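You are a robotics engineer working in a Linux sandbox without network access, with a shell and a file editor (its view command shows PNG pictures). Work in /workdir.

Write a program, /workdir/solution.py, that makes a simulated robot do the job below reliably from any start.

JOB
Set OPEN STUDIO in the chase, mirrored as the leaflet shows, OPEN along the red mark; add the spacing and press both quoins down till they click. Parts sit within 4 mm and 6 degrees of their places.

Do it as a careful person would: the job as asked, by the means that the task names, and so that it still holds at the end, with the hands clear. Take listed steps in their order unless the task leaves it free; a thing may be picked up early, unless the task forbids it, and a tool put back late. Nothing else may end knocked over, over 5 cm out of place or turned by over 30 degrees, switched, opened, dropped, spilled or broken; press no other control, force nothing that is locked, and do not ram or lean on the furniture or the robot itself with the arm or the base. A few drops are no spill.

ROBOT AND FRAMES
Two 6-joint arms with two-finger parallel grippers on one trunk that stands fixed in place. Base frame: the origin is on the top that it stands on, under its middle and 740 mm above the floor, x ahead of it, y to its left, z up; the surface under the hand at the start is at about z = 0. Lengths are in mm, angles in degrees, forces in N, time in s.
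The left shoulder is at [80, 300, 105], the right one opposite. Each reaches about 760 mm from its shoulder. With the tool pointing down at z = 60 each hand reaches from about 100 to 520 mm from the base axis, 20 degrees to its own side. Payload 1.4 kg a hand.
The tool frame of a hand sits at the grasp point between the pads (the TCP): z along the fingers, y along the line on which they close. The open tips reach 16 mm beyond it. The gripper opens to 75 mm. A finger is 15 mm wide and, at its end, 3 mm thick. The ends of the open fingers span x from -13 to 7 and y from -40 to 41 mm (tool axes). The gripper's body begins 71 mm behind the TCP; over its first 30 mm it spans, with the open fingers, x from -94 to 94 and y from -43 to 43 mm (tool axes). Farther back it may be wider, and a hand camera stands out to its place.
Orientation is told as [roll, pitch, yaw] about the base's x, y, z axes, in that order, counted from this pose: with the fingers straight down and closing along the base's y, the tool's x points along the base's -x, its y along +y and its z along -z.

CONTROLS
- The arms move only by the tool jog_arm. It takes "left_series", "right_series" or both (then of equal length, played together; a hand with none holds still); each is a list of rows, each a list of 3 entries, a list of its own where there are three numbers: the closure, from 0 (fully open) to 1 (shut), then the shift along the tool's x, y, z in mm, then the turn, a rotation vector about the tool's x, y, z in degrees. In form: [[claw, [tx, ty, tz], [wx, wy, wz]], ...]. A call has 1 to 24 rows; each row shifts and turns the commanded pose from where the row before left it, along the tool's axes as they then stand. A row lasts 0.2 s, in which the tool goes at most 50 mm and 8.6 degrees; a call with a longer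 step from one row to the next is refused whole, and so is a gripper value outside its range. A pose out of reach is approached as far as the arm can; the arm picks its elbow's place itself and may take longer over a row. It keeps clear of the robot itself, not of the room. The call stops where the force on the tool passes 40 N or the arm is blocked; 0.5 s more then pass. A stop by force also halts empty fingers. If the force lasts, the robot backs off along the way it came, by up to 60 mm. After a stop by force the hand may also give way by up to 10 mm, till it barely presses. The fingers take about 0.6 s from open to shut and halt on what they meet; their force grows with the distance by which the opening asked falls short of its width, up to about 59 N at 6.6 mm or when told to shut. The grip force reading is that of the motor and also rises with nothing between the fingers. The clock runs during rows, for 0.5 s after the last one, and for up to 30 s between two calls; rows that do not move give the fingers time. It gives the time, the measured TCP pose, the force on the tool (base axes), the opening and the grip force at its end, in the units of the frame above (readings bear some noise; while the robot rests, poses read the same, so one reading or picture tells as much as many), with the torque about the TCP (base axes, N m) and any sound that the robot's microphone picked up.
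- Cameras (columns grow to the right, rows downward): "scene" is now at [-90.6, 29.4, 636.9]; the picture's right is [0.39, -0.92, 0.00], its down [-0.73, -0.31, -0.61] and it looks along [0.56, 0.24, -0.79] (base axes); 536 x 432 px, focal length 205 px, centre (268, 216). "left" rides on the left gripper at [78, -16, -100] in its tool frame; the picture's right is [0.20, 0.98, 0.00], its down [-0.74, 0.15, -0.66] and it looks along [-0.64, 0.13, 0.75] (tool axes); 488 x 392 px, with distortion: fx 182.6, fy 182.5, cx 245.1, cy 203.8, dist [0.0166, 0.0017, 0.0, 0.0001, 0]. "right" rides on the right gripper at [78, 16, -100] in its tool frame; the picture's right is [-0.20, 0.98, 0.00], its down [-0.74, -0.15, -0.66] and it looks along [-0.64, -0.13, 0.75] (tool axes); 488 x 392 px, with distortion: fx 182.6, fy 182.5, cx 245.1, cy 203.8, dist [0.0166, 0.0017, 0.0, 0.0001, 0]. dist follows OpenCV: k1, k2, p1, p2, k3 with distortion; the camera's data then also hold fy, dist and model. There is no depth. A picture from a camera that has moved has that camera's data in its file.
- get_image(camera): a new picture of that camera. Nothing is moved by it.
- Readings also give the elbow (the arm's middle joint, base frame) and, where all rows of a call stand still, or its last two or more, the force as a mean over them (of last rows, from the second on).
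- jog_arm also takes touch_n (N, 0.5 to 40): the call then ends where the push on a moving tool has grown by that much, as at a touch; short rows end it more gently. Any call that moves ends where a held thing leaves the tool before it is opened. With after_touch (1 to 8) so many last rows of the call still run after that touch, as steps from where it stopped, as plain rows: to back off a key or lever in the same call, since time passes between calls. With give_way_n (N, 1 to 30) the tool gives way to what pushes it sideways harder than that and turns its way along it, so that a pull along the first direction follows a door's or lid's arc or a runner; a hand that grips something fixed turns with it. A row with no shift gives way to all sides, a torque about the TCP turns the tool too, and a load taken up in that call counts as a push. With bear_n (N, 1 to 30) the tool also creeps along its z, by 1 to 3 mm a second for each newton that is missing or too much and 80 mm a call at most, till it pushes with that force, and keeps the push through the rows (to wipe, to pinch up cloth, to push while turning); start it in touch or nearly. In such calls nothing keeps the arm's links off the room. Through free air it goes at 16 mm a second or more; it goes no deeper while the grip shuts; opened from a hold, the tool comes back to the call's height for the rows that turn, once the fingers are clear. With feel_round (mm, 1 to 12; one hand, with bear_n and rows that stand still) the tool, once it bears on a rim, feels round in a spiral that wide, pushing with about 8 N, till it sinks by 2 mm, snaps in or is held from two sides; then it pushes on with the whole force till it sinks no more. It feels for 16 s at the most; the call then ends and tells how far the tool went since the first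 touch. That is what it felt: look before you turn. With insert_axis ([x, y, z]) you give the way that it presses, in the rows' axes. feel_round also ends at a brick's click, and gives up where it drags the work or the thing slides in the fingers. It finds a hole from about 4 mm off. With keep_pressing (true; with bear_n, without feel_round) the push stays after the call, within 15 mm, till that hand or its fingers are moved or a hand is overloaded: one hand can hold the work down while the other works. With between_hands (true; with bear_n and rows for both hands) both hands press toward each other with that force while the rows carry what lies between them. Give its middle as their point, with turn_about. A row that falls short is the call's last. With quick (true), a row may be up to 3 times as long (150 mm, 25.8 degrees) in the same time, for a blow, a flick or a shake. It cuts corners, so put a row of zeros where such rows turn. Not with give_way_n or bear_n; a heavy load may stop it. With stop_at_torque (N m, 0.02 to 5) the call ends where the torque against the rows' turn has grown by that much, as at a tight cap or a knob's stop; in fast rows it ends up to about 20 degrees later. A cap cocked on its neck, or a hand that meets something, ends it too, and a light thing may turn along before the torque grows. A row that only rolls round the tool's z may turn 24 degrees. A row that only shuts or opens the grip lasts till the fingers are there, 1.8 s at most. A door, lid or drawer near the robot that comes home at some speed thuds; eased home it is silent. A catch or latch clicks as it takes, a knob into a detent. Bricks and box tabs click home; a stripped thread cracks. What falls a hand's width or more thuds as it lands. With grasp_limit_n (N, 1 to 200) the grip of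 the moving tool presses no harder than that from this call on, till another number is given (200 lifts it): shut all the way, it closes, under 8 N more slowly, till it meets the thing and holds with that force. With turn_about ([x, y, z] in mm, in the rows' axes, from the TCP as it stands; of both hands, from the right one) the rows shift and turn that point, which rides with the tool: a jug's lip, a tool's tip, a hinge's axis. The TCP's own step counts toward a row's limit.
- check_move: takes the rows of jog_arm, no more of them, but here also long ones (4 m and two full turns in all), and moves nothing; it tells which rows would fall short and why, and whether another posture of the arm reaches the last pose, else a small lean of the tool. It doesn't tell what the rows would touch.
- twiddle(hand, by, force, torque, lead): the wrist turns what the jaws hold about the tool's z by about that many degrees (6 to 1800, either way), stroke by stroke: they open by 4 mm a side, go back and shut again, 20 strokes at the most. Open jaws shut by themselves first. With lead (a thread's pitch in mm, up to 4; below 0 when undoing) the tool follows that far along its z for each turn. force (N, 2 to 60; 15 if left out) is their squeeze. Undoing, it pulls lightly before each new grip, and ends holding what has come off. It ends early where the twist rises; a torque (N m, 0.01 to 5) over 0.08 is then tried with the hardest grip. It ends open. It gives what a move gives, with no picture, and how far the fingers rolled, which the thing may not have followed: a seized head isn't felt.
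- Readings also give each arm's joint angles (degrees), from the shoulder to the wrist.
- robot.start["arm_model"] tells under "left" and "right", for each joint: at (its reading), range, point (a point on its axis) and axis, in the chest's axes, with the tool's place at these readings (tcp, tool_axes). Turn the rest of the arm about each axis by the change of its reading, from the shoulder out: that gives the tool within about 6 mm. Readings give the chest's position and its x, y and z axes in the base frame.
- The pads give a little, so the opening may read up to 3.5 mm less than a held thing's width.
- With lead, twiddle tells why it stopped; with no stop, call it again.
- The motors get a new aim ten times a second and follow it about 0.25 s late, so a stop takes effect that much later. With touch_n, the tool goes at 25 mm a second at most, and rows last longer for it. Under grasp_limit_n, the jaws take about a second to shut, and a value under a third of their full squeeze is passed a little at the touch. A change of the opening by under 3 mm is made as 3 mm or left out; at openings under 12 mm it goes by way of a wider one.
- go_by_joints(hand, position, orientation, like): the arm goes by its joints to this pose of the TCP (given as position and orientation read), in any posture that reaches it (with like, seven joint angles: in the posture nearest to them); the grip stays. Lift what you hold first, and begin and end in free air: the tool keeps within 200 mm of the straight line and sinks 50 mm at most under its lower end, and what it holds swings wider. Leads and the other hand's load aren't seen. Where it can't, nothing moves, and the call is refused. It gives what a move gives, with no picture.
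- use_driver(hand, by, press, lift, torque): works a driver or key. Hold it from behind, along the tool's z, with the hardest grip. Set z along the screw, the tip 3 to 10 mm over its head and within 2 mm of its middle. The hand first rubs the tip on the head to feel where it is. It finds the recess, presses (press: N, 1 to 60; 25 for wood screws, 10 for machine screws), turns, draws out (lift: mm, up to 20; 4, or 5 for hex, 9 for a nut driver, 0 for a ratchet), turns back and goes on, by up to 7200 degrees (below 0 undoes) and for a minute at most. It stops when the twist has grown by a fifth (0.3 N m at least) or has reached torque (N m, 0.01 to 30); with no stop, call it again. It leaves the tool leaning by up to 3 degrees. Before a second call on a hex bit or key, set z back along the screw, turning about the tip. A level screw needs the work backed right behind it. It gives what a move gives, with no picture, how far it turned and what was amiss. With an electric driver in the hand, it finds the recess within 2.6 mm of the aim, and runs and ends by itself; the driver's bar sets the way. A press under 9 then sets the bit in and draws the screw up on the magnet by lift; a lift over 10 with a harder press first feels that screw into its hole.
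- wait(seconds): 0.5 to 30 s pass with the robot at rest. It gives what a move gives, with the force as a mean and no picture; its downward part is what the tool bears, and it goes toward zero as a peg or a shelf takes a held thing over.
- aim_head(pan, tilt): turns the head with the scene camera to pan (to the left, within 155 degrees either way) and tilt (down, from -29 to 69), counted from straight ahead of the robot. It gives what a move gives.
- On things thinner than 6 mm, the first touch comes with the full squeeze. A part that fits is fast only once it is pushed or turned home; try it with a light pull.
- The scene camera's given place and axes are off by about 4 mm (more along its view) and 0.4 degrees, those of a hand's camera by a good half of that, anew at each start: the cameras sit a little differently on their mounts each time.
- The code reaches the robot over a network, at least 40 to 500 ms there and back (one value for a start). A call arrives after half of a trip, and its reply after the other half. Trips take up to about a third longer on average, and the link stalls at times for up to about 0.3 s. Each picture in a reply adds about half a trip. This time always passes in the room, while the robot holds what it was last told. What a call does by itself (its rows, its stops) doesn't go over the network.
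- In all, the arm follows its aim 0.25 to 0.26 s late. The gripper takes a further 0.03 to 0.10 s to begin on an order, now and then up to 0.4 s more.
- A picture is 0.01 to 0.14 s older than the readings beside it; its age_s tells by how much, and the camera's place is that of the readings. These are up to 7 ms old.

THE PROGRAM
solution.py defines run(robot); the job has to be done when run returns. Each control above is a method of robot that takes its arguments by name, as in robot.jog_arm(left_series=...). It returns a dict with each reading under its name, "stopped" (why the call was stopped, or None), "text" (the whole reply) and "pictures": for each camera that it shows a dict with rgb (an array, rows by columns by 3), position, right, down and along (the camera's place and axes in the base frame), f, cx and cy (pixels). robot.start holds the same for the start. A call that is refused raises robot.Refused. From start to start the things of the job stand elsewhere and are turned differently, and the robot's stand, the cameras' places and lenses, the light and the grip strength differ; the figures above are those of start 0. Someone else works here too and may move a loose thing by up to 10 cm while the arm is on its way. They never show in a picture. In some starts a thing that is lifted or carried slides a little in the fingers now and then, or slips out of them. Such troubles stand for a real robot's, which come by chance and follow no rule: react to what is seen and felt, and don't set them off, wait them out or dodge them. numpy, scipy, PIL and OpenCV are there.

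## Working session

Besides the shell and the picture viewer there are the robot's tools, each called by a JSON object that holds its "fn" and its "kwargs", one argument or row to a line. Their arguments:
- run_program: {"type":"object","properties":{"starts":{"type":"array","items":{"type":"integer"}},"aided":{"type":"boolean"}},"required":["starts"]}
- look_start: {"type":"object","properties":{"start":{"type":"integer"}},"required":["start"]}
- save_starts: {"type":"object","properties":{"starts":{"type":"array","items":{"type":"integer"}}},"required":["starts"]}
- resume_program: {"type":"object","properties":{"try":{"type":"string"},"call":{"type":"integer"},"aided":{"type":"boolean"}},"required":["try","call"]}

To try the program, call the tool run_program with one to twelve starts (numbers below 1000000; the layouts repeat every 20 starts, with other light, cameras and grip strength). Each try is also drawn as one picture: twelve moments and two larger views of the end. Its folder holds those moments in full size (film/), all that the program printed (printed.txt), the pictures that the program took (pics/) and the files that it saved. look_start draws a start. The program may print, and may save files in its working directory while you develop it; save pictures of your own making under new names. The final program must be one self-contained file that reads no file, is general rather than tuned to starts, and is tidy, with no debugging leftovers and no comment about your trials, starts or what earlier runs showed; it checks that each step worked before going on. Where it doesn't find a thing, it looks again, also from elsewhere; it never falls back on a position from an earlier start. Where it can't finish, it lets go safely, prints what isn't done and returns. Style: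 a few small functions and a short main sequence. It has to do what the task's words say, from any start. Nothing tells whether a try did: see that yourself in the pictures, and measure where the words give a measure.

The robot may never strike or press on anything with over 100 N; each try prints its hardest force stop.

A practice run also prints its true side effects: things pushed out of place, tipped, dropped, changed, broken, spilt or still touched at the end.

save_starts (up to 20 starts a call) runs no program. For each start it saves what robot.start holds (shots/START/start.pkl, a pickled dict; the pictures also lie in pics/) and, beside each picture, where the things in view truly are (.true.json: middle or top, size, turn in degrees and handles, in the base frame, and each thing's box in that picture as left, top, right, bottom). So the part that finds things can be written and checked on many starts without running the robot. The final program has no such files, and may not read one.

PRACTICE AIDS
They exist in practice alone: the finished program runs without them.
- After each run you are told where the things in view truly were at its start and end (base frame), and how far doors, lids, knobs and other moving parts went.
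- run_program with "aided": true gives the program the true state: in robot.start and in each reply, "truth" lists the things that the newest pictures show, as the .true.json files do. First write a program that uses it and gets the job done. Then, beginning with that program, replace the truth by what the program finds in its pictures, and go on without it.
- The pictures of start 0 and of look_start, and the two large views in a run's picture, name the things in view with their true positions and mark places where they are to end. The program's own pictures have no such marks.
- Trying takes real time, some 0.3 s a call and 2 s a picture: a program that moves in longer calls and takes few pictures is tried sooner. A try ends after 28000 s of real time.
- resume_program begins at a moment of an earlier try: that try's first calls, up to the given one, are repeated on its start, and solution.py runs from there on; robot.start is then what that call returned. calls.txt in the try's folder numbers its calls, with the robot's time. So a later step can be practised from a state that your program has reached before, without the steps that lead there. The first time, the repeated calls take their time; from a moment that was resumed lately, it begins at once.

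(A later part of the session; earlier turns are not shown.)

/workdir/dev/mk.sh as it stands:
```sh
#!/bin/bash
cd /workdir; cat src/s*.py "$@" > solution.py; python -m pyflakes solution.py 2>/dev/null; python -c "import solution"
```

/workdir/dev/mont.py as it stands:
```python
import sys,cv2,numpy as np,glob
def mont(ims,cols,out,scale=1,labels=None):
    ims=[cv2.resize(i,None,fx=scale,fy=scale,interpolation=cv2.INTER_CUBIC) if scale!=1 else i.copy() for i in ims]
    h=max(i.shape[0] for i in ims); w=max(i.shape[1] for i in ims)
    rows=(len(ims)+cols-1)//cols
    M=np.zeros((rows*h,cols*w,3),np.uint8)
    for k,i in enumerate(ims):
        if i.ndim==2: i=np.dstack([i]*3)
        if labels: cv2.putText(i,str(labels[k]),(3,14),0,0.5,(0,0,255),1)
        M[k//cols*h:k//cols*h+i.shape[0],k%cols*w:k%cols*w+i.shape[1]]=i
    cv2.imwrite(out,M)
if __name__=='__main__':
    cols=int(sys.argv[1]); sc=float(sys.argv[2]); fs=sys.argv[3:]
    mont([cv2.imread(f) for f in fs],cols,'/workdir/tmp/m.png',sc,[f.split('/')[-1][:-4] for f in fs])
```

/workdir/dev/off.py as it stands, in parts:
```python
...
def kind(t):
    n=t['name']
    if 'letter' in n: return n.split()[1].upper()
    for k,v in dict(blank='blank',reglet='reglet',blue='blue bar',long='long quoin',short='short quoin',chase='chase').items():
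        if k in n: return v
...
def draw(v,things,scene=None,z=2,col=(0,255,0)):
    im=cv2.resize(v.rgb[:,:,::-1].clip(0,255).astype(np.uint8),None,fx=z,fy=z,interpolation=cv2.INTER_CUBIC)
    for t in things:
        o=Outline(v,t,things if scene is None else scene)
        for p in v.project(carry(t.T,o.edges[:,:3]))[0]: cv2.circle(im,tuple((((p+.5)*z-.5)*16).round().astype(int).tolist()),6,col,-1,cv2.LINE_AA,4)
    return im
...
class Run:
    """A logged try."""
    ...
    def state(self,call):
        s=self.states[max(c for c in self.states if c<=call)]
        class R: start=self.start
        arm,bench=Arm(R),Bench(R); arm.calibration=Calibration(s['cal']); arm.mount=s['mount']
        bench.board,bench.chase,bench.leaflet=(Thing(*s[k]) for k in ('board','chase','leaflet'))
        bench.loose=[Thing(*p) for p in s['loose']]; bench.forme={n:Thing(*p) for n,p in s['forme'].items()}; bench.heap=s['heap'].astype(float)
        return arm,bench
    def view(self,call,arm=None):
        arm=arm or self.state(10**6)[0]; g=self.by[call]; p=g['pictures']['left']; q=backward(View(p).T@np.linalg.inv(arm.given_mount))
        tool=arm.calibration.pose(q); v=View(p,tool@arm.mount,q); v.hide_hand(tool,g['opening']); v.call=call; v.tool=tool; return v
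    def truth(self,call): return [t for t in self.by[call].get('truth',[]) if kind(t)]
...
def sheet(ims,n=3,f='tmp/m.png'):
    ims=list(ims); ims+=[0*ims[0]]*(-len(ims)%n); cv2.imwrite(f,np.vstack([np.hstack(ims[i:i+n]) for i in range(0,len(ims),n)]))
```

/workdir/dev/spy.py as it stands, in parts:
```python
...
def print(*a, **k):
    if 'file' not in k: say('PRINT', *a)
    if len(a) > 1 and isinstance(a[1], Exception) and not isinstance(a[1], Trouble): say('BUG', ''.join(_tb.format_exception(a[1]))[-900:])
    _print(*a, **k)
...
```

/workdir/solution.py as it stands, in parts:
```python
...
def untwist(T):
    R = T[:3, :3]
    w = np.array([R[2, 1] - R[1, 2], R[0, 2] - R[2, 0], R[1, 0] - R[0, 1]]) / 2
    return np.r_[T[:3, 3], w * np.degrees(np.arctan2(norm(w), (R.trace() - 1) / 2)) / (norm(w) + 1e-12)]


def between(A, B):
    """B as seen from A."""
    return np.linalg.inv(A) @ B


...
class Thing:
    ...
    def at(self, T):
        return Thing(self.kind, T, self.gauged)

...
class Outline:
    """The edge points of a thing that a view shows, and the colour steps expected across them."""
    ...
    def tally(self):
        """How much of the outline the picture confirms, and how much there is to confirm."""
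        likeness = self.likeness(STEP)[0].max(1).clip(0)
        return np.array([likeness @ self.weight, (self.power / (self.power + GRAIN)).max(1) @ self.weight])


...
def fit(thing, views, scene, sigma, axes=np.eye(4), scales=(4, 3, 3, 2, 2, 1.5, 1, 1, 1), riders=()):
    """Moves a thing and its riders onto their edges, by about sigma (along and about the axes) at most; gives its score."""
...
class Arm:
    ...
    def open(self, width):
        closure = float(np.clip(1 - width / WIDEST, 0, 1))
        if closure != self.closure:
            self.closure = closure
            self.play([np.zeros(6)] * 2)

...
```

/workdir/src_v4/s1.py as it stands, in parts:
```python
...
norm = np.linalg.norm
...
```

```bash
cd /workdir; tail -70 runs/025_start69/log.txt | cut -c1-230; grep -n "chase" runs/025_start69/log.txt | head -40 | cut -c1-200; grep -n "def move_chase" -A14 src/s3.py; grep -n "def best_views" -A10 src/s3.py;  grep -n "def find_chase" -A25 src/s3.py; ls runs/026_start89/pics | sed -n '250,330p' | grep png | tr '\n' ' '
```

```text
[1312 c1573 r1585]     chase [ 0.9  2.1  0.  -0.  -0.   0.8] [264.7 272.    9. ] y47.6 t0.1
[1312 c1573 r1585]   push 7 1 [ 0.5 -1.3 -1. ]
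[1325 c1583 r1596]    move calls 6 [ 0.6  0.7 -0.1 -0.  -0.  -0.1]
[1331 c1587 r1605]   push 8 1 [ 0.7 -0.8 -0.8]
[1345 c1601 r1623]     chase [-1.9 -1.5 -0.   0.  -0.  -0.8] [264.6 269.5   9. ] y46.9 t0.1
[1345 c1601 r1623]   closed [ 1.3  0.8 -0.6] [ 1.8  0.7 -0.1] [ 1.7  0.5 -0.4] [1.5 0.4 0.1] [ 1.7  0.4 -0.1] [ 1.7  0.5 -0. ]
[1345 c1601 r1623] SET 13 blue bar refusals 13
[1345 c1602 r1625]   pick blue bar [173.4  43.7  18.2] y45 t0 s0.89 cost 1.4 spare 12 lean 0 pad [0. 0. 0.]
[1362 c1611 r1641]   held 16.3/17 seen [-0.3  0.6  0.1] s0.86
[1391 c1629 r1688] PRINT Setback: the chase is not where it was
[1448 c1676 r1744] stock views [1636, 1639, 1642, 1645, 1652, 1655, 1658, 1661, 1664, 1667, 1670, 1673, 1676]
[1453 c1679 r1751] stock missing {}
[1453 c1679 r1751] SET 13 blue bar refusals 13
[1453 c1680 r1753]   pick blue bar [173.8  43.2  18.1] y44 t0 s0.87 cost 1.4 spare 12 lean 10 pad [0. 0. 5.]
[1474 c1693 r1773]   held 16.3/17 seen [ 0.5 -0.1  0.1] s0.83
[1484 c1703 r1789]   stop 1 after 0.0 slid [-0.9  0.   0.2] s0.83
[1497 c1713 r1806]   offset [-0.6 -8.1 -0.1] s0.79
[1497 c1713 r1806]   push 13 1 [-0.6 -8.1 -0.1]
[1515 c1729 r1825]   push 13 1 [-0.  -2.  -1.2]
[1531 c1745 r1840]     chase [-0.4  3.2 -0.  -0.  -0.   0.8] [263.  273.    8.9] y48.0 t0.1
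[1531 c1745 r1840]   push 13 1 [-0.4 -3.3 -1.4]
[1540 c1754 r1847]    move calls 5 [-0.6 -0.   0.2  0.2 -0.1  0.2]
[1551 c1762 r1863]   closed [-0.3 -2.9 -1.3]
[1551 c1762 r1863] TIGHTEN
[1552 c1765 r1865]     chase [-0.1 -3.3 -0.   0.  -0.  -1.2] [265.4 271.2   8.8] y47.0 t0.1
[1552 c1765 r1866]   tight [0.  0.7 0.3] [ 0.3 -0.1 -0.1] [0.5 0.6 0.5] [ 0.6 -0.5 -1.2]
[1552 c1765 r1866] SET 14 long quoin refusals 13
[1552 c1766 r1868]   pick long quoin [142.7  74.6  19.7] y45 t0 s0.82 cost 1.6 spare 12 lean 10 pad [0.  0.  8.1]
[1570 c1775 r1883]   held 15.4/16 seen [-0.4 -0.1  0. ] s0.72
[1579 c1782 r1898]   stop 1 after 0.0 slid [-0.7 -0.1  0.7] s0.78
[1589 c1790 r1908]    move calls 6 [ 0.4  0.4 -0.6 -0.1  0.1  0. ]
[1595 c1795 r1915]   offset [-0.2  0.2  0.5] s0.65
[1595 c1795 r1915] PRESS 14
[1608 c1803 r1933]    ! None {'heard': 'snap'}
[1613 c1806 r1940] TIGHTEN
[1617 c1810 r1944]   tight [ 0.5 -0.2  0.2] [ 0.6 -0.1  0.1] [ 0.7  0.6 -0.3] [ 0.6 -0.7 -0.7]
[1617 c1810 r1944] SET 15 short quoin refusals 13
[1617 c1934 r1975]   pick short quoin [110.8 163.5   8.9] y67 t90 s0.80 cost 27.0 spare 12 lean 11 pad [-15.   4.   0.]
[1649 c1945 r1988]   held 20.5/21 seen [ 1.2 -0.1 -0.3] s0.84
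[1660 c1954 r2006]   stop 127 after 25.0 slid [-1.   0.   0.1] s0.66
[1672 c1993 r2030]   pick short quoin [368. 522.   8.] y-40 t90 s0.00 cost 20.7 spare 12 lean 40 pad [15.  6.  0.]
[1690 c2002 r2038]    move calls 5 [-1.   0.1  0.4  0.1 -0.1  0.1]
[1694 c2005 r2042]   held 20.5/21 seen [-1.6  0.   1.7] s0.82
[1701 c2012 r2054]   stop 156 after 17.1 slid [ 0.3  0.  -0. ] s0.81
[1714 c2053 r2086]   pick short quoin [368.  522.   42.5] y180 t90 s0.00 cost 11.4 spare 12 lean 50 pad [15.   0.   6.1]
[1739 c2068 r2100]    move calls 5 [-1.   0.1  0.3 -0.  -0.  -0.2]
[1740 c2069 r2101]   held 15.4/16 seen [ 0.1 -0.8  3.6] s0.69
[1749 c2077 r2115]   stop 109 after 7.9 slid [ 0.1  0.  -0. ] s0.54
[1761 c2088 r2132]    move calls 7 [ 0.1 -0.4  0.6  0.   0.1 -0.1]
[1778 c2099 r2148]   study short quoin [368.  522.   10.5] y-40 t0 s0.00 -> short quoin [369.5 519.6  10.6] y140 t0 s0.83
[1778 c2130 r2155]   pick short quoin [369.5 519.6  10.6] y140 t0 s0.83 cost 3.5 spare 12 lean 10 pad [-15.    0.    8.1]
[1793 c2138 r2164]   held 15.4/16 seen [-0.7 -0.1  0.1] s0.79
[1803 c2147 r2179]   stop 1 after 0.0 slid [ 1.1  1.4 -0.2] s0.76
[1812 c2155 r2189]    move calls 8 [-1.2  0.3 -0.2  0.1 -0.2 -0.1]
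[1823 c2164 r2202]   offset [-0.6 -0.6 -0.4] s0.66
[1823 c2164 r2202] PRESS 15
[1838 c2173 r2223]    ! None {'heard': 'snap'}
[1847 c2180 r2233]     chase [-0.5  1.3  0.1 -6.2  0.3  0.1] [263.7 273.2   8.9] y47.1 t6.2
[1853 c2186 r2239]     chase [ 0.6  3.4  0.4  0.   0.2 -2.1] [261.2 275.1   8.9] y44.7 t6.2
[1853 c2186 r2239] PRINT Setback: the blank is not in its place
[1901 c2227 r2282] stock views [2191, 2194, 2197, 2200, 2203, 2206, 2209, 2212, 2215, 2218, 2221, 2224, 2227]
[1901 c2227 r2282]     chase [ 0.9 -7.3 -0.4  6.2 -0.1  2.3] [266.9 270.5   9.3] y47.0 t0.3
[1904 c2230 r2286]     chase [-3.6  5.6  0.4 -6.4  0.3 -0.9] [260.3 271.8   9.7] y46.1 t6.4
[1907 c2233 r2289]     chase [ 2.2 -1.5 -0.1 -0.  -0.1  0.7] [263.  272.3   9.7] y46.8 t6.4
[1907 c2233 r2289]     NOT THERE blue bar [306.  255.2  27.7] y-132 t6 s0.55 seen blue bar [296.1 248.   27.6] y-134 t6 s0.75 exp 58
[1911 c2236 r2293]     chase [ 0.7 -3.7 -0.4  6.4 -0.3  0.3] [266.2 270.3   9.7] y47.1 t0.3
[1911 c2236 r2293] stock missing {}
[1917 c2241 r2299] FINAL [-1.6 -0.2  0.3] [-0.7 -0.2 -0.6] [ 0.1 -1.   0.4] [-0.2 -1.2  0.2] [ 0.1 -1.6  1. ] [-1.1 -2.1 -0.7] [-0.2  0.1  0.1] [-0.7  0.9 -0.2] [-0.3  0.5  0.1] [-0.1  0.2  0.4] [-0.4 -0.2  0.5] [-0.  -0.4  0.3] [
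[1917 c2241 r2299] PRINT The forme is set and locked.
[1917 c2241 r2299] END
10:[188 c109 r387] feet [  0.4   0.3   0.5  -3.1   1.6  -1.3 -14.6  -0.5  -4.9   0.3  -1.    0.    0.1  -1.   -3.9  -0.2  -0.5   0. ] chase [266.1 270.5   9.1] y47 t0 s0.74
30:[342 c424 r566]     chase [-3.2 -0.9 -0.1  0.   0.   0.1] [264.1 267.8   9. ] y47.1 t0.1
40:[424 c542 r662]     chase [ 2.4  0.2  0.   0.   0.  -0.5] [265.4 269.8   9. ] y46.8 t0.1
83:[843 c1045 r1019]     chase [ 0.7 -2.2  0.   0.   0.   0.3] [267.6 269.5   9. ] y47.1 t0.2
85:[863 c1059 r1033]     chase [ 0.9  3.9  0.6 -6.6  0.3  0.1] [265.4 272.8   9.6] y47.2 t6.5
90:[881 c1073 r1055]     chase [-2.9 -2.2 -0.3 -0.   0.  -0.1] [265.1 269.2   9.6] y47.1 t6.5
108:[1032 c1244 r1253]     chase [ 0.8  0.6 -0.3  6.5 -0.3 -0.5] [266.1 271.1   9.1] y46.9 t0.1
139:[1312 c1573 r1585]     chase [ 0.9  2.1  0.  -0.  -0.   0.8] [264.7 272.    9. ] y47.6 t0.1
143:[1345 c1601 r1623]     chase [-1.9 -1.5 -0.   0.  -0.  -0.8] [264.6 269.5   9. ] y46.9 t0.1
148:[1391 c1629 r1688] PRINT Setback: the chase is not where it was
158:[1531 c1745 r1840]     chase [-0.4  3.2 -0.  -0.  -0.   0.8] [263.  273.    8.9] y48.0 t0.1
163:[1552 c1765 r1865]     chase [-0.1 -3.3 -0.   0.  -0.  -1.2] [265.4 271.2   8.8] y47.0 t0.1
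196:[1847 c2180 r2233]     chase [-0.5  1.3  0.1 -6.2  0.3  0.1] [263.7 273.2   8.9] y47.1 t6.2
197:[1853 c2186 r2239]     chase [ 0.6  3.4  0.4  0.   0.2 -2.1] [261.2 275.1   8.9] y44.7 t6.2
200:[1901 c2227 r2282]     chase [ 0.9 -7.3 -0.4  6.2 -0.1  2.3] [266.9 270.5   9.3] y47.0 t0.3
201:[1904 c2230 r2286]     chase [-3.6  5.6  0.4 -6.4  0.3 -0.9] [260.3 271.8   9.7] y46.1 t6.4
202:[1907 c2233 r2289]     chase [ 2.2 -1.5 -0.1 -0.  -0.1  0.7] [263.  272.3   9.7] y46.8 t6.4
204:[1911 c2236 r2293]     chase [ 0.7 -3.7 -0.4  6.4 -0.3  0.3] [266.2 270.3   9.7] y47.1 t0.3
152:    def move_chase(self, T):
153-        for part in self.forme.values():
154-            part.T = T @ between(self.chase.T, part.T)
155-        self.chase.T = T
156-
157-    def room(self, poses, points, but=None):
158-        """The gap, up to FAR, between any thing and points that ride on each of the poses."""
159-        if len(poses) > 500:
160-            return np.concatenate([self.room(some, points, but) for some in np.array_split(poses, 2)])
161-        P = carry(poses, points)
162-        cells = np.clip((P[..., :2] - PLAN[0, 0, :2]) / CELL + .5, 0, np.array(self.heap.shape) - 1).astype(int)
163-        gaps = np.minimum(P[..., Z] - self.heap[cells[..., X], cells[..., Y]], FAR)
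164-        for x, y, radius, height in self.posts:
165-            if (np.hypot(poses[:, X, 3] - x, poses[:, Y, 3] - y) < radius + 250).any():
166-                gaps = np.minimum(gaps, np.maximum(np.hypot(P[..., X] - x, P[..., Y] - y) - radius, P[..., Z] - height))
187:def best_views(thing, views, count=3):
188-    merits = np.array([view.merit(thing) for view in views])
189-    return [views[i] for i in np.argsort(-merits)[:count] if merits[i] >= merits.max() / 4]
190-
191-
192-def fit_along(part, views, scene, sigma, axes, doubt=.002):
193-    """Like fit, but gives a new part, and also tries a bar farther along its length, at a loss of score by the mm."""
194-    steps = (0, -8, 8, -16, 16, -26, 26) if part.kind in BARS and abs(part.T[Z, X]) < .5 else (0,)
195-    tries = [part.at(part.T @ shift(step)) for step in steps]
196-    for moved in tries:
197-        fit(moved, views, [thing for thing in scene if thing is not part], sigma, axes)
359:def find_chase(view, board, guess, reach, turn):
360-    """The chase, up to so many mm and degrees from a guess at its pose."""
361-    guesses = [Thing("chase", shift(*guess[:2, 3], BOARD_TOP) @ levelled(guess)[0] @ spin(Z, a)) for a in range(-turn, turn, 6)]
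362-    chase = search(view, guesses, reach, 5, "board")[0]
363-    fit(chase, [view], [board, TABLE], (10, 10, .5, 1, 1, 5))
364-    return chase
365-
366-
367-def find_board(view):
368-    """The board, with its y axis pointing away from the arm."""
369-    middle = view.T[:3, 3] - view.T[:3, Z] * view.T[Z, 3] / view.T[Z, Z]
370-    board = search(view, [set_down("board", *middle[:2], spin(Z, a), 0) for a in range(0, 180, 4)], 250, 8, "table")[0]
371-    fit(board, [view], [TABLE], (15, 15, .1, .1, .1, 5))
372-    return board.at(board.T @ spin(Z, 180 * (board.T[:3, Y] @ (board.place - SHOULDER) < 0)))
373-
374-
375-def find_leaflet(view, board):
376-    """The leaflet, which leans behind the board."""
377-    leaflet = Thing("leaflet", board.T @ shift(0, 260, 131) @ spin(X, -25.5))
378-    for reach in (150, 60, 30):
379-        middle = shift(*leaflet.place)
380-        poses = middle @ spin(Z, np.linspace(-.1, .1, 9) * reach) @ between(middle, leaflet.T)
381-        leaflet = search(view, [leaflet.at(T) for T in poses], reach, 6, "table")[0]
382-    fit(leaflet, [view], [board, TABLE], (15, 15, .1, .1, .1, 4))
383-    return leaflet
384-
1874_left.png 1877_left.png 1880_left.png 1885_left.png 1888_left.png 1891_left.png 1894_left.png 1897_left.png 1900_left.png 1903_left.png 1908_left.png 1911_left.png 1915_left.png 1918_left.png 1923_left.png 1937_left.png 1959_left.png 1962_left.png 1965_left.png 1968_left.png 1971_left.png 1974_left.png 1977_left.png 197_left.png 1981_left.png 1984_left.png 1987_left.png 1990_left.png 1993_left.png 1996_left.png 1999_left.png 2002_left.png 2005_left.png 2008_left.png 2011_left.png 2017_left.png 2027_left.png 2050_left.png 2053_left.png 2056_left.png 2060_left.png 
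```

```bash
cd /workdir; cat src/s3.py | sed -n 1,175p; cat src/s5.py | grep -n "def look_at" -A32
```

```text
# ---------------------------------------------------------------- what stands where

# The forme as the leaflet shows it: its parts in the order of setting, and their places in the chase.
FORME = [("blank", 75, 45), ("O", 50, 45), ("P", 21.5, 45), ("E", -4, 45), ("N", -31.5, 45), ("blank", -57, 45),
         ("reglet", 8.5, 17.5), ("S", 72, -10), ("T", 46.5, -10), ("U", 19.5, -10), ("D", -9, -10), ("I", -29.5, -10),
         ("O", -51, -10), ("blue bar", 8.5, -39.5), ("long quoin", 8.5, -57), ("short quoin", -76.5, 17.5)]
LINE_ENDS, QUOINS = (5, 6, 12, 13), ["long quoin", "short quoin"]
BARS = ["reglet", "blue bar"] + QUOINS
CELL, FAR = 4, 25
PLAN = grid(np.arange(-100, 850, CELL), np.arange(-350, 850, CELL), [0])[:, :, 0]
REACH = norm((PLAN - SHOULDER)[..., :2], axis=2)


def home(number):
    """A part's pose in the chase when the job is done."""
    kind, u, v = FORME[number]
    return shift(u, v, FLOOR + SHAPES[kind].half[Z]) @ spin(Z, 90 * (kind == "short quoin"))


def symmetries(kind):
    turns = [np.eye(4)] + [spin(Z, 180)] * (kind not in LETTERS or kind in "OINS")
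    return np.array(turns + [turn @ spin(X, 180) for turn in turns if SHAPES[kind].mask is None])


def legible(part):
    return part.kind in LETTERS and part.T[Z, Z] > .7


def unread(part):
    """Whether a part has its marks turned away, so that it may be taken for another or for lying otherwise."""
    return part.shape.mask is not None and part.T[Z, Z] < .7


def namesakes(kind):
    """The kinds that a part of this kind may prove to be once it is read."""
    return list(LETTERS) if kind in LETTERS else [kind]


def local(thing, points):
    return carry(np.linalg.inv(thing.T), points)


def beyond(thing, points):
    """How far points lie outside an upright thing's footprint; below 0 inside it."""
    return (np.abs(local(thing, points)[..., :2]) - thing.shape.half[:2]).max(-1)


def box_gap(points, lo, hi):
    out = np.maximum(lo - points, points - hi)
    return norm(np.maximum(out, 0), axis=-1) + np.minimum(out.max(-1), 0)


def box_points(lo, hi, step):
    """Points along the edges of a box."""
    points = grid(*[np.linspace(a, b, 2 + int((b - a) / step)) for a, b in zip(lo, hi)]).reshape(-1, 3)
    return points[((points == lo) | (points == hi)).sum(1) > 1]


def corners(thing):
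    return carry(thing.T, grid(*[[-1, 1]] * 3).reshape(-1, 3) * thing.shape.half)


def covers(thing, margin):
    """The cells of the plan within a margin of a thing."""
    mask = np.zeros(PLAN.shape[:2], np.uint8)
    hull = cv2.convexHull(((corners(thing) - PLAN[0, 0])[:, [Y, X]] / CELL * 16).astype(np.int32))
    cv2.fillConvexPoly(mask, hull, 1, shift=4)
    cv2.polylines(mask, [hull], True, 1, max(1, round(2 * margin / CELL)), shift=4)
    return mask > 0


def overlap(a, b):
    points = carry(between(b.T, a.T), grid(*[np.linspace(-.8, .8, 5)] * 3).reshape(-1, 3) * a.shape.half)
    return (np.abs(points) < b.shape.half).all(1).mean() > .15


def set_down(kind, x, y, turned, height):
    return Thing(kind, shift(x, y, height + np.abs(turned[Z, :3]) @ SHAPES[kind].half) @ turned)


def levelled(T):
    """The nearest way for a box to rest on one of its faces, and the angle to it."""
    up = T[:3, np.abs(T[Z, :3]).argmax()]
    up = up * np.sign(up[Z])
    angle, axis = np.degrees(np.arccos(min(up[Z], 1))), np.cross(up, (0, 0, 1))
    return twist(np.r_[0, 0, 0, axis * angle / (norm(axis) + 1e-12)]) @ shift(*-T[:3, 3]) @ T, angle


class Bench:
    """The furniture, the loose parts, and the parts that are set, by their number in the forme."""

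    def __init__(self, robot):
        self.board = self.chase = self.leaflet = None
        self.loose, self.forme, self.letdowns, self.heap = [], {}, [], np.zeros(PLAN.shape[:2])
        right = np.linspace(SHOULDER * (1, -1, 1), robot.start["right_position"], 6)
        self.posts = [(0, 0, 60, 90), (0, 0, 35, 700), (*SHOULDER[:2], 50, 400)] + [(x, y, 100, 420) for x, y, _ in right]

    def scene(self):
        return [*self.loose, *self.forme.values(), self.chase, self.board, TABLE]

    def missing(self):
        return Counter(kind for kind, _, _ in FORME) - Counter(thing.kind for thing in self.scene())

    def offset(self, number, part=None):
        """How far a part is from a home in the forme, along and about the chase's axes."""
        pose = between(self.chase.T, (part or self.forme[number]).T)
        turns = pose @ symmetries(FORME[number][0]) @ np.linalg.inv(home(number))
        return np.r_[pose[:3, 3] - home(number)[:3, 3], untwist(max(turns, key=np.trace))[3:]]

    def nearly_home(self, number, part):
        """Whether pushing will bring a part to a home in the forme."""
        middle, limit = (0, (12, 12, 10, 10, 10, 8)) if part.kind in QUOINS else ((-8, -10, 0, 0, 0, 0), (13, 15, 5, 10, 10, 20))
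        return part.kind == FORME[number][0] and (np.abs(self.offset(number, part) - middle) < limit).all()

    def add(self, part):
        """Takes up a part that was found: as set if it is nearly home, else as loose."""
        for number in range(len(FORME)):
            if number not in self.forme and (number == 0 or number - 1 in self.forme) and self.nearly_home(number, part):
                self.forme[number] = part
                break
        else:
            self.loose.append(part)
        self.rename()

    def rename(self):
        """Gives the letters that have not been read the names that are left over, going by their widths."""
        hidden = sorted((part for part in self.loose if part.kind in LETTERS and unread(part)), key=self.trust, reverse=True)
        self.loose = [part for part in self.loose if part not in hidden]
        for part in hidden:
            kinds = [kind for kind in self.missing() if kind in LETTERS] or [part.kind]
            kind = min(kinds, key=lambda kind: abs(LETTERS[kind][0] - LETTERS[part.kind][0]))
            self.loose.append(part if kind == part.kind else Thing(kind, part.T))

    def forget(self, part):
        """Gives up a loose part that was not as it seemed; what is found at its place later is trusted less."""
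        self.loose.remove(part)
        self.letdowns.append(part.place)

    def doubts(self, part):
        return sum(norm(part.place - place) < 20 for place in self.letdowns)

    def trust(self, part):
        return part.score + .2 * legible(part) - .12 * self.doubts(part)

    def ground(self, points):
        """The height of the table, the board or the chase's floor under points."""
        inside = (np.abs(local(self.chase, points)[..., :2]) < INSIDE).all(-1)
        return np.where(inside, self.chase.place[Z] + FLOOR, BOARD_TOP * (beyond(self.board, points) < 0))

    def move_chase(self, T):
        for part in self.forme.values():
            part.T = T @ between(self.chase.T, part.T)
        self.chase.T = T

    def room(self, poses, points, but=None):
        """The gap, up to FAR, between any thing and points that ride on each of the poses."""
        if len(poses) > 500:
            return np.concatenate([self.room(some, points, but) for some in np.array_split(poses, 2)])
        P = carry(poses, points)
        cells = np.clip((P[..., :2] - PLAN[0, 0, :2]) / CELL + .5, 0, np.array(self.heap.shape) - 1).astype(int)
        gaps = np.minimum(P[..., Z] - self.heap[cells[..., X], cells[..., Y]], FAR)
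        for x, y, radius, height in self.posts:
            if (np.hypot(poses[:, X, 3] - x, poses[:, Y, 3] - y) < radius + 250).any():
                gaps = np.minimum(gaps, np.maximum(np.hypot(P[..., X] - x, P[..., Y] - y) - radius, P[..., Z] - height))
        gaps = np.minimum(gaps, box_gap(local(self.leaflet, P), (-216, -7, -160), (216, 60, 154)))
        things = [thing for thing in self.scene()[:-1] if thing is not but]
        low = P[..., Z] < max(corners(thing)[:, Z].max() for thing in things) + FAR
        P, low_gaps = P[low], gaps[low]
        for thing in things:
            near = np.flatnonzero(np.abs(P[:, X] - thing.place[X]) < thing.shape.radius + FAR)
            near = near[np.abs(P[near, Y] - thing.place[Y]) < thing.shape.radius + FAR]
            for lo, hi in thing.shape.solids:
                low_gaps[near] = np.minimum(low_gaps[near], box_gap(local(thing, P[near]), lo, hi))
67:def look_at(arm, bench, target, distance, side=(0, 0, 0)):
68-    """Takes a picture of a point from above or from a side; gives a list of it, empty where the hand can't get there."""
69-    yaw, pitch, roll = grid(range(0, 360, 15), range(-45, 31, 15), range(-30, 31, 15)).reshape(-1, 3).T
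70-    focus = carry(arm.mount, distance * np.array([0, -.36, .93]))
71-    poses = shift(*target) @ spin(Z, yaw) @ spin(Y, 180 + pitch) @ spin(X, roll) @ shift(*-focus)
72-    sight, wish = ((poses @ arm.mount)[:, :3, 3] - target) / distance, np.add(side, (0, 0, 1))
73-    cost = strain(arm, poses) + 8 * (1 - sight @ wish / norm(wish)) + (pitch ** 2 + roll ** 2) / 2500
74-    cost += np.abs(arm.calibration.joints(poses) - arm.q).max(1) / 200
75-    cost += np.interp(bench.room(poses, hand_points(0, WIDEST)), (8, 12, 20), (10, 4, 0))
76-    for T in poses[[i for i in np.argsort(cost)[:12:3] if cost[i] < 10]]:
77-        with suppress(NoWay):
78-            travel(arm, bench, T)
79-            arm.open(WIDEST)
80-            return [arm.look()]
81-    return []
```

```bash
cd /workdir; ls runs/026_start89/pics | grep png | sort -n | awk -F_ '$1>1250' | tr '\n' ' '; echo; sed -n '1300,1330p' runs/026_start89/calls.txt | cut -c1-150; python - <<'E'
import cv2,glob,numpy as np,os
fs=sorted(glob.glob('runs/026_start89/pics/*_left.png'),key=lambda f:int(os.path.basename(f).split('_')[0]))
fs=[f for f in fs if 1330<int(os.path.basename(f).split('_')[0])<1800]
ims=[]
for f in fs:
    im=cv2.resize(cv2.imread(f),None,fx=.4,fy=.4,interpolation=cv2.INTER_AREA); cv2.putText(im,os.path.basename(f).split('_')[0],(2,14),0,.5,(0,255,0),1); ims.append(im)
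n=9; ims+=[0*ims[0]]*(-len(ims)%n)
cv2.imwrite('tmp/m.png',np.vstack([np.hstack(ims[i:i+n]) for i in range(0,len(ims),n)])); print(len(fs))
E
```

```text
1275_left.png 1285_left.png 1295_left.png 1331_left.png 1347_left.png 1359_left.png 1374_left.png 1410_left.png 1424_left.png 1441_left.png 1512_left.png 1518_left.png 1533_left.png 1543_left.png 1558_left.png 1561_left.png 1567_left.png 1579_left.png 1599_left.png 1602_left.png 1605_left.png 1608_left.png 1613_left.png 1616_left.png 1619_left.png 1622_left.png 1625_left.png 1628_left.png 1631_left.png 1634_left.png 1638_left.png 1641_left.png 1644_left.png 1660_left.png 1665_left.png 1675_left.png 1696_left.png 1699_left.png 1702_left.png 1705_left.png 1708_left.png 1711_left.png 1714_left.png 1717_left.png 1720_left.png 1723_left.png 1726_left.png 1729_left.png 1732_left.png 1735_left.png 1738_left.png 1741_left.png 1744_left.png 1747_left.png 1753_left.png 1766_left.png 1785_left.png 1788_left.png 1791_left.png 1794_left.png 1797_left.png 1801_left.png 1804_left.png 1807_left.png 1810_left.png 1813_left.png 1816_left.png 1819_left.png 1822_left.png 1825_left.png 1829_left.png 1832_left.png 1838_left.png 1855_left.png 1871_left.png 1874_left.png 1877_left.png 1880_left.png 1885_left.png 1888_left.png 1891_left.png 1894_left.png 1897_left.png 1900_left.png 1903_left.png 1908_left.png 1911_left.png 1915_left.png 1918_left.png 1923_left.png 1937_left.png 1959_left.png 1962_left.png 1965_left.png 1968_left.png 1971_left.png 1974_left.png 1977_left.png 1981_left.png 1984_left.png 1987_left.png 1990_left.png 1993_left.png 1996_left.png 1999_left.png 2002_left.png 2005_left.png 2008_left.png 2011_left.png 2017_left.png 2027_left.png 2050_left.png 2053_left.png 2056_left.png 2060_left.png 2063_left.png 2067_left.png 2070_left.png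 2073_left.png 2076_left.png 2079_left.png 2082_left.png 2085_left.png 2089_left.png 2092_left.png 2095_left.png 2098_left.png 2104_left.png 2115_left.png 2137_left.png 2140_left.png 2144_left.png 2147_left.png 2152_left.png 2155_left.png 2158_left.png 2161_left.png 2164_left.png 2167_left.png 2170_left.png 2173_left.png 2176_left.png 2179_left.png 2182_left.png 2188_left.png 2199_left.png 
1300 1440.9 s jog_arm
1301 1441.2 s get_image
1302 1441.8 s check_move
1303 1443.2 s jog_arm
1304 1443.6 s check_move
1305 1446.6 s jog_arm
1306 1447.8 s jog_arm
1307 1449.0 s jog_arm
1308 1450.2 s jog_arm
1309 1453.0 s jog_arm
1310 1454.7 s jog_arm
1311 1456.1 s jog_arm
1312 1457.5 s jog_arm
1313 1457.9 s check_move
1314 1461.9 s jog_arm
1315 1463.5 s jog_arm
1316 1463.8 s get_image
1317 1465.0 s check_move
1318 1465.3 s check_move
1319 1465.7 s check_move
1320 1466.0 s check_move
1321 1466.3 s check_move
1322 1466.6 s check_move
1323 1466.9 s check_move
1324 1467.2 s check_move
1325 1467.5 s check_move
1326 1467.8 s check_move
1327 1468.1 s check_move
1328 1468.4 s check_move
1329 1468.7 s check_move
1330 1469.0 s check_move
58
```

View /workdir/tmp/m.png

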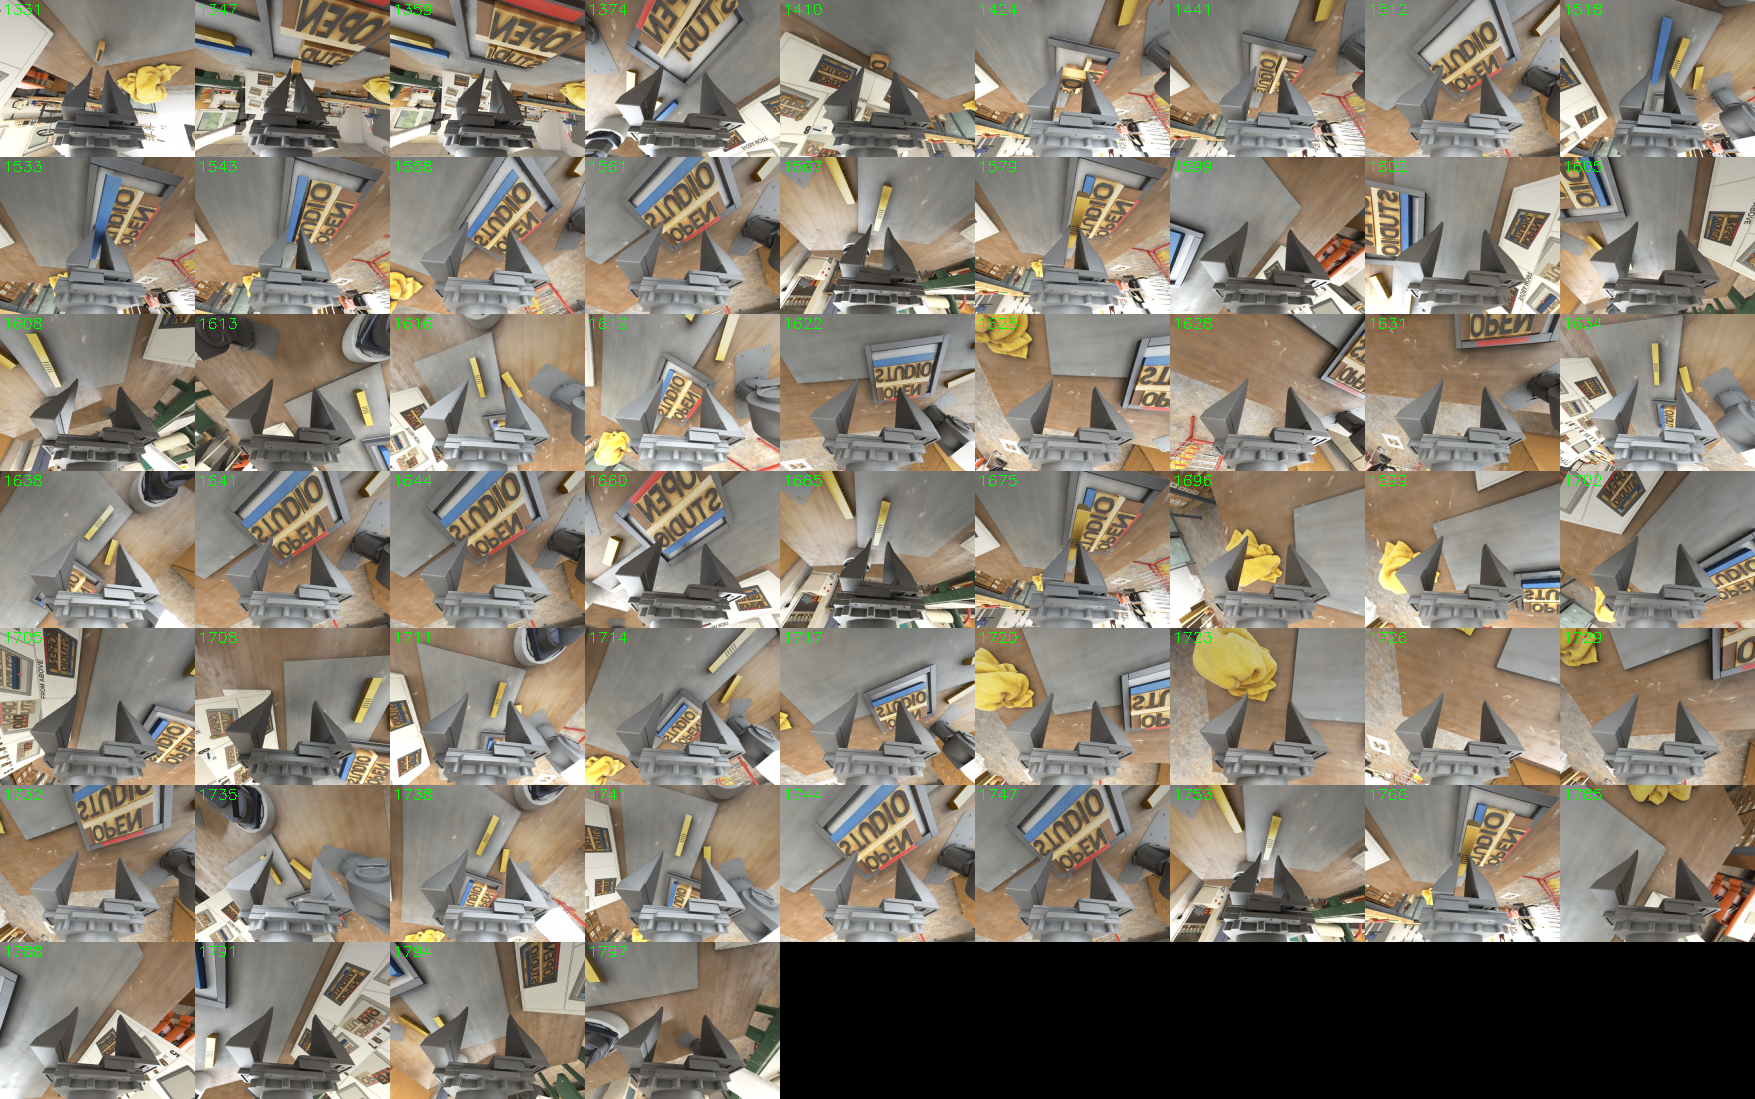

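```bash
cd /workdir; cp solution.py tmp/clean_v5.py; cp -r src src_v5; cat > tmp/r1.py <<'E'
exec(open('dev/off.py').read())
R=Run('025_start69')
arm,bench=R.state(1615)
print([c for c in R.by if 1605<c<1635])
ims=[]
for c in [c for c in R.by if 1611<c<1630]:
    arm,bench=R.state(c); v=R.view(c,arm); 
    ch=bench.chase.at(bench.chase.T)
    forme=[p.at(p.T) for p in bench.forme.values()]
    ims.append(draw(v,[ch]+forme,None,1))
    s=fit(ch,[v],[*forme,ch,bench.board],(4,4,.06,.03,.03,3),riders=forme)
    print(c,s,ch.expected,untwist(between(bench.chase.T,ch.T)),[ '%.2f'%(lambda t:t[0]/(t[1]+2))(Outline(v,p,[*forme,ch]).tally()) for p in forme])
    ims.append(draw(v,[ch]+forme,None,1))
sheet(ims,2)
E
python tmp/r1.py; dev/mk.sh dev/spy.py
```

```text
[1607, 1619]
1619 0.35642605342739353 294.7675908360986 [ 0.5  0.3 -0.  -0.  -0.  -0.1] ['0.71', '0.84', '0.84', '0.85', '0.90', '0.84', '0.73', '0.36', '0.89', '0.76', '0.65', '0.69', '0.67']
```

View /workdir/tmp/m.png

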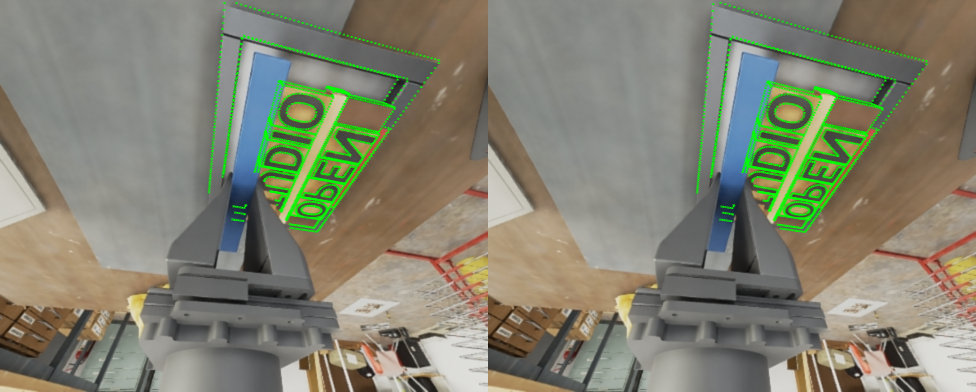

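```bash
cd /workdir; for f in runs/0*/log.txt; do n=$(grep -c "chase \[.* t[3-9]\.[0-9]$" $f); [ $n -gt 0 ] && echo $f $n; done; grep -n "TABLE" src/s*.py | cut -c1-170; nproc; cat > tmp/r2.py <<'E'
exec(open('dev/off.py').read())
for name in sorted(glob.glob('runs/0[12]*_start*9/log.pkl')):
    name=name.split('/')[1]
    try: R=Run(name+'')
    except Exception as e: print(name,'x'); continue
    z=[(c,t['centre']) for c in R.by for t in R.truth(c) if kind(t)=='chase']
    if z and abs(z[0][1][1]-274)<6: print(name,len(z),[(c,np.round(p,1).tolist()) for i,(c,p) in enumerate(z) if i==0 or norm(np.subtract(p,z[i-1][1]))>.8])
E
python tmp/r2.py
```

```text
runs/019_start19/log.txt 10
runs/019_start9/log.txt 4
runs/021_start16/log.txt 6
runs/023_start29/log.txt 10
runs/023_start39/log.txt 6
runs/025_start59/log.txt 3
runs/025_start69/log.txt 6
src/s1.py:259:TABLE = Thing("table", shift(z=-1))
src/s3.py:101:        return [*self.loose, *self.forme.values(), self.chase, self.board, TABLE]
src/s3.py:363:    fit(chase, [view], [board, TABLE], (10, 10, .5, 1, 1, 5))
src/s3.py:371:    fit(board, [view], [TABLE], (15, 15, .1, .1, .1, 5))
src/s3.py:382:    fit(leaflet, [view], [board, TABLE], (15, 15, .1, .1, .1, 4))
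src/s6.py:38:    fit(bench.leaflet, [overview] + views, [board, TABLE], (20, 20, 3, 3, .1, 4), scales=(12, 12, 8, 8, 6, 4, 3, 2, 2))
2
013_start19 x
013_start9 x
019_start9 161 [(2, [272.0, 274.0, 17.0]), (277, [271.0, 274.0, 17.0]), (381, [271.0, 275.0, 17.0]), (980, [271.0, 276.0, 17.0]), (1173, [270.0, 277.0, 17.0]), (1401, [269.0, 277.0, 17.0]), (1473, [269.0, 278.0, 17.0]), (1739, [270.0, 278.0, 17.0]), (2016, [270.0, 277.0, 17.0])]
023_start29 153 [(2, [272.0, 274.0, 17.0]), (378, [271.0, 275.0, 17.0]), (441, [272.0, 275.0, 17.0]), (738, [271.0, 276.0, 17.0]), (871, [270.0, 277.0, 17.0]), (917, [269.0, 277.0, 17.0]), (987, [269.0, 278.0, 17.0]), (1548, [268.0, 279.0, 17.0]), (1832, [268.0, 280.0, 17.0]), (1944, [267.0, 280.0, 17.0]), (2047, [267.0, 281.0, 17.0])]
```

```bash
cd /workdir; cat > tmp/r3.py <<'E'
exec(open('dev/off.py').read())
for name in ['019_start19','019_start9','021_start16','023_start29','023_start39']:
    R=Run(name); out=[]; last=None
    for c in R.by:
        ch=[t for t in R.truth(c) if kind(t)=='chase']
        if not ch: continue
        zs=[t['centre'][2] for t in R.truth(c) if kind(t) in list('OPEN') and norm(np.subtract(t['centre'],ch[0]['centre'])[:2])<95]
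        key=(round(ch[0]['centre'][2]),ch[0]['size'][2] if 'size' in ch[0] else None,min(zs) if zs else None)
        if key!=last: out.append((c,key)); last=key
    print(name,out)
print(ch[0])
E
python tmp/r3.py; for n in 019_start19 019_start9 023_start29 023_start39 025_start59 021_start16; do echo $n; grep "chase \[" runs/$n/log.txt | awk '{print $2,$NF}' | tr '\n' ' '; echo; done
```

```text
019_start19 [(2, (16, 16.0, None)), (160, (16, 16.0, 92.0)), (176, (16, 16.0, 28.0)), (280, (16, 16.0, 26.0)), (339, (16, 16.0, 24.0)), (410, (16, 16.0, 21.0)), (1230, (16, 16.0, 20.0))]
019_start9 [(2, (17, 16.0, None)), (371, (17, 16.0, 89.0)), (381, (17, 16.0, 25.0)), (980, (17, 16.0, 20.0)), (1708, (17, 16.0, 25.0))]
021_start16 [(2, (17, 16.0, None)), (462, (17, 16.0, 86.0)), (474, (17, 16.0, 25.0))]
023_start29 [(2, (17, 16.0, None)), (366, (17, 16.0, 89.0)), (378, (17, 16.0, 25.0)), (738, (17, 16.0, 20.0)), (1432, (17, 16.0, 19.0))]
023_start39 [(2, (16, 16.0, None)), (167, (16, 16.0, 92.0)), (181, (16, 16.0, 28.0)), (304, (16, 16.0, 26.0)), (365, (16, 16.0, 24.0)), (435, (16, 16.0, 21.0)), (1183, (16, 16.0, 20.0))]
{'name': 'type chase', 'centre': [261.0, 281.0, 16.0], 'size': [198.0, 160.0, 16.0], 'yaw': -44.0, 'tilt': 5, 'foot_top_z': [0.0, 32.0]}
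019_start19
c100 s0.84 c588 t4.8 c640 t4.8 c657 t4.8 c1055 t4.8 c1102 t4.8 c1312 t4.8 c1358 t4.8 c1397 t4.8 c1585 t4.8 c1740 t4.8 
019_start9
c108 s0.71 c530 t0.2 c589 t0.2 c850 t0.2 c980 t0.2 c1009 t2.8 c1059 t2.8 c1112 t5.8 c1461 t5.8 c1542 t5.8 c1648 t5.8 c1780 t2.2 
023_start29
c127 s0.74 c488 t0.3 c738 t6.3 c1301 t0.1 c1375 t6.3 c1495 t6.3 c1657 t6.3 c1660 t6.3 c1874 t6.3 c1934 t6.3 c1960 t6.3 c2096 t6.4 c2280 t6.4 
023_start39
c99 s0.73 c630 t4.7 c682 t4.7 c697 t4.7 c1265 t4.7 c1324 t4.7 c1444 t4.7 
025_start59
c109 s0.83 c316 t4.7 c376 t4.7 c1056 t4.7 
021_start16
c101 s0.84 c829 t0.2 c1586 t6.9 c1633 t6.9 c1746 t6.9 c1752 t6.9 c1804 t6.9 c1821 t6.9 
```

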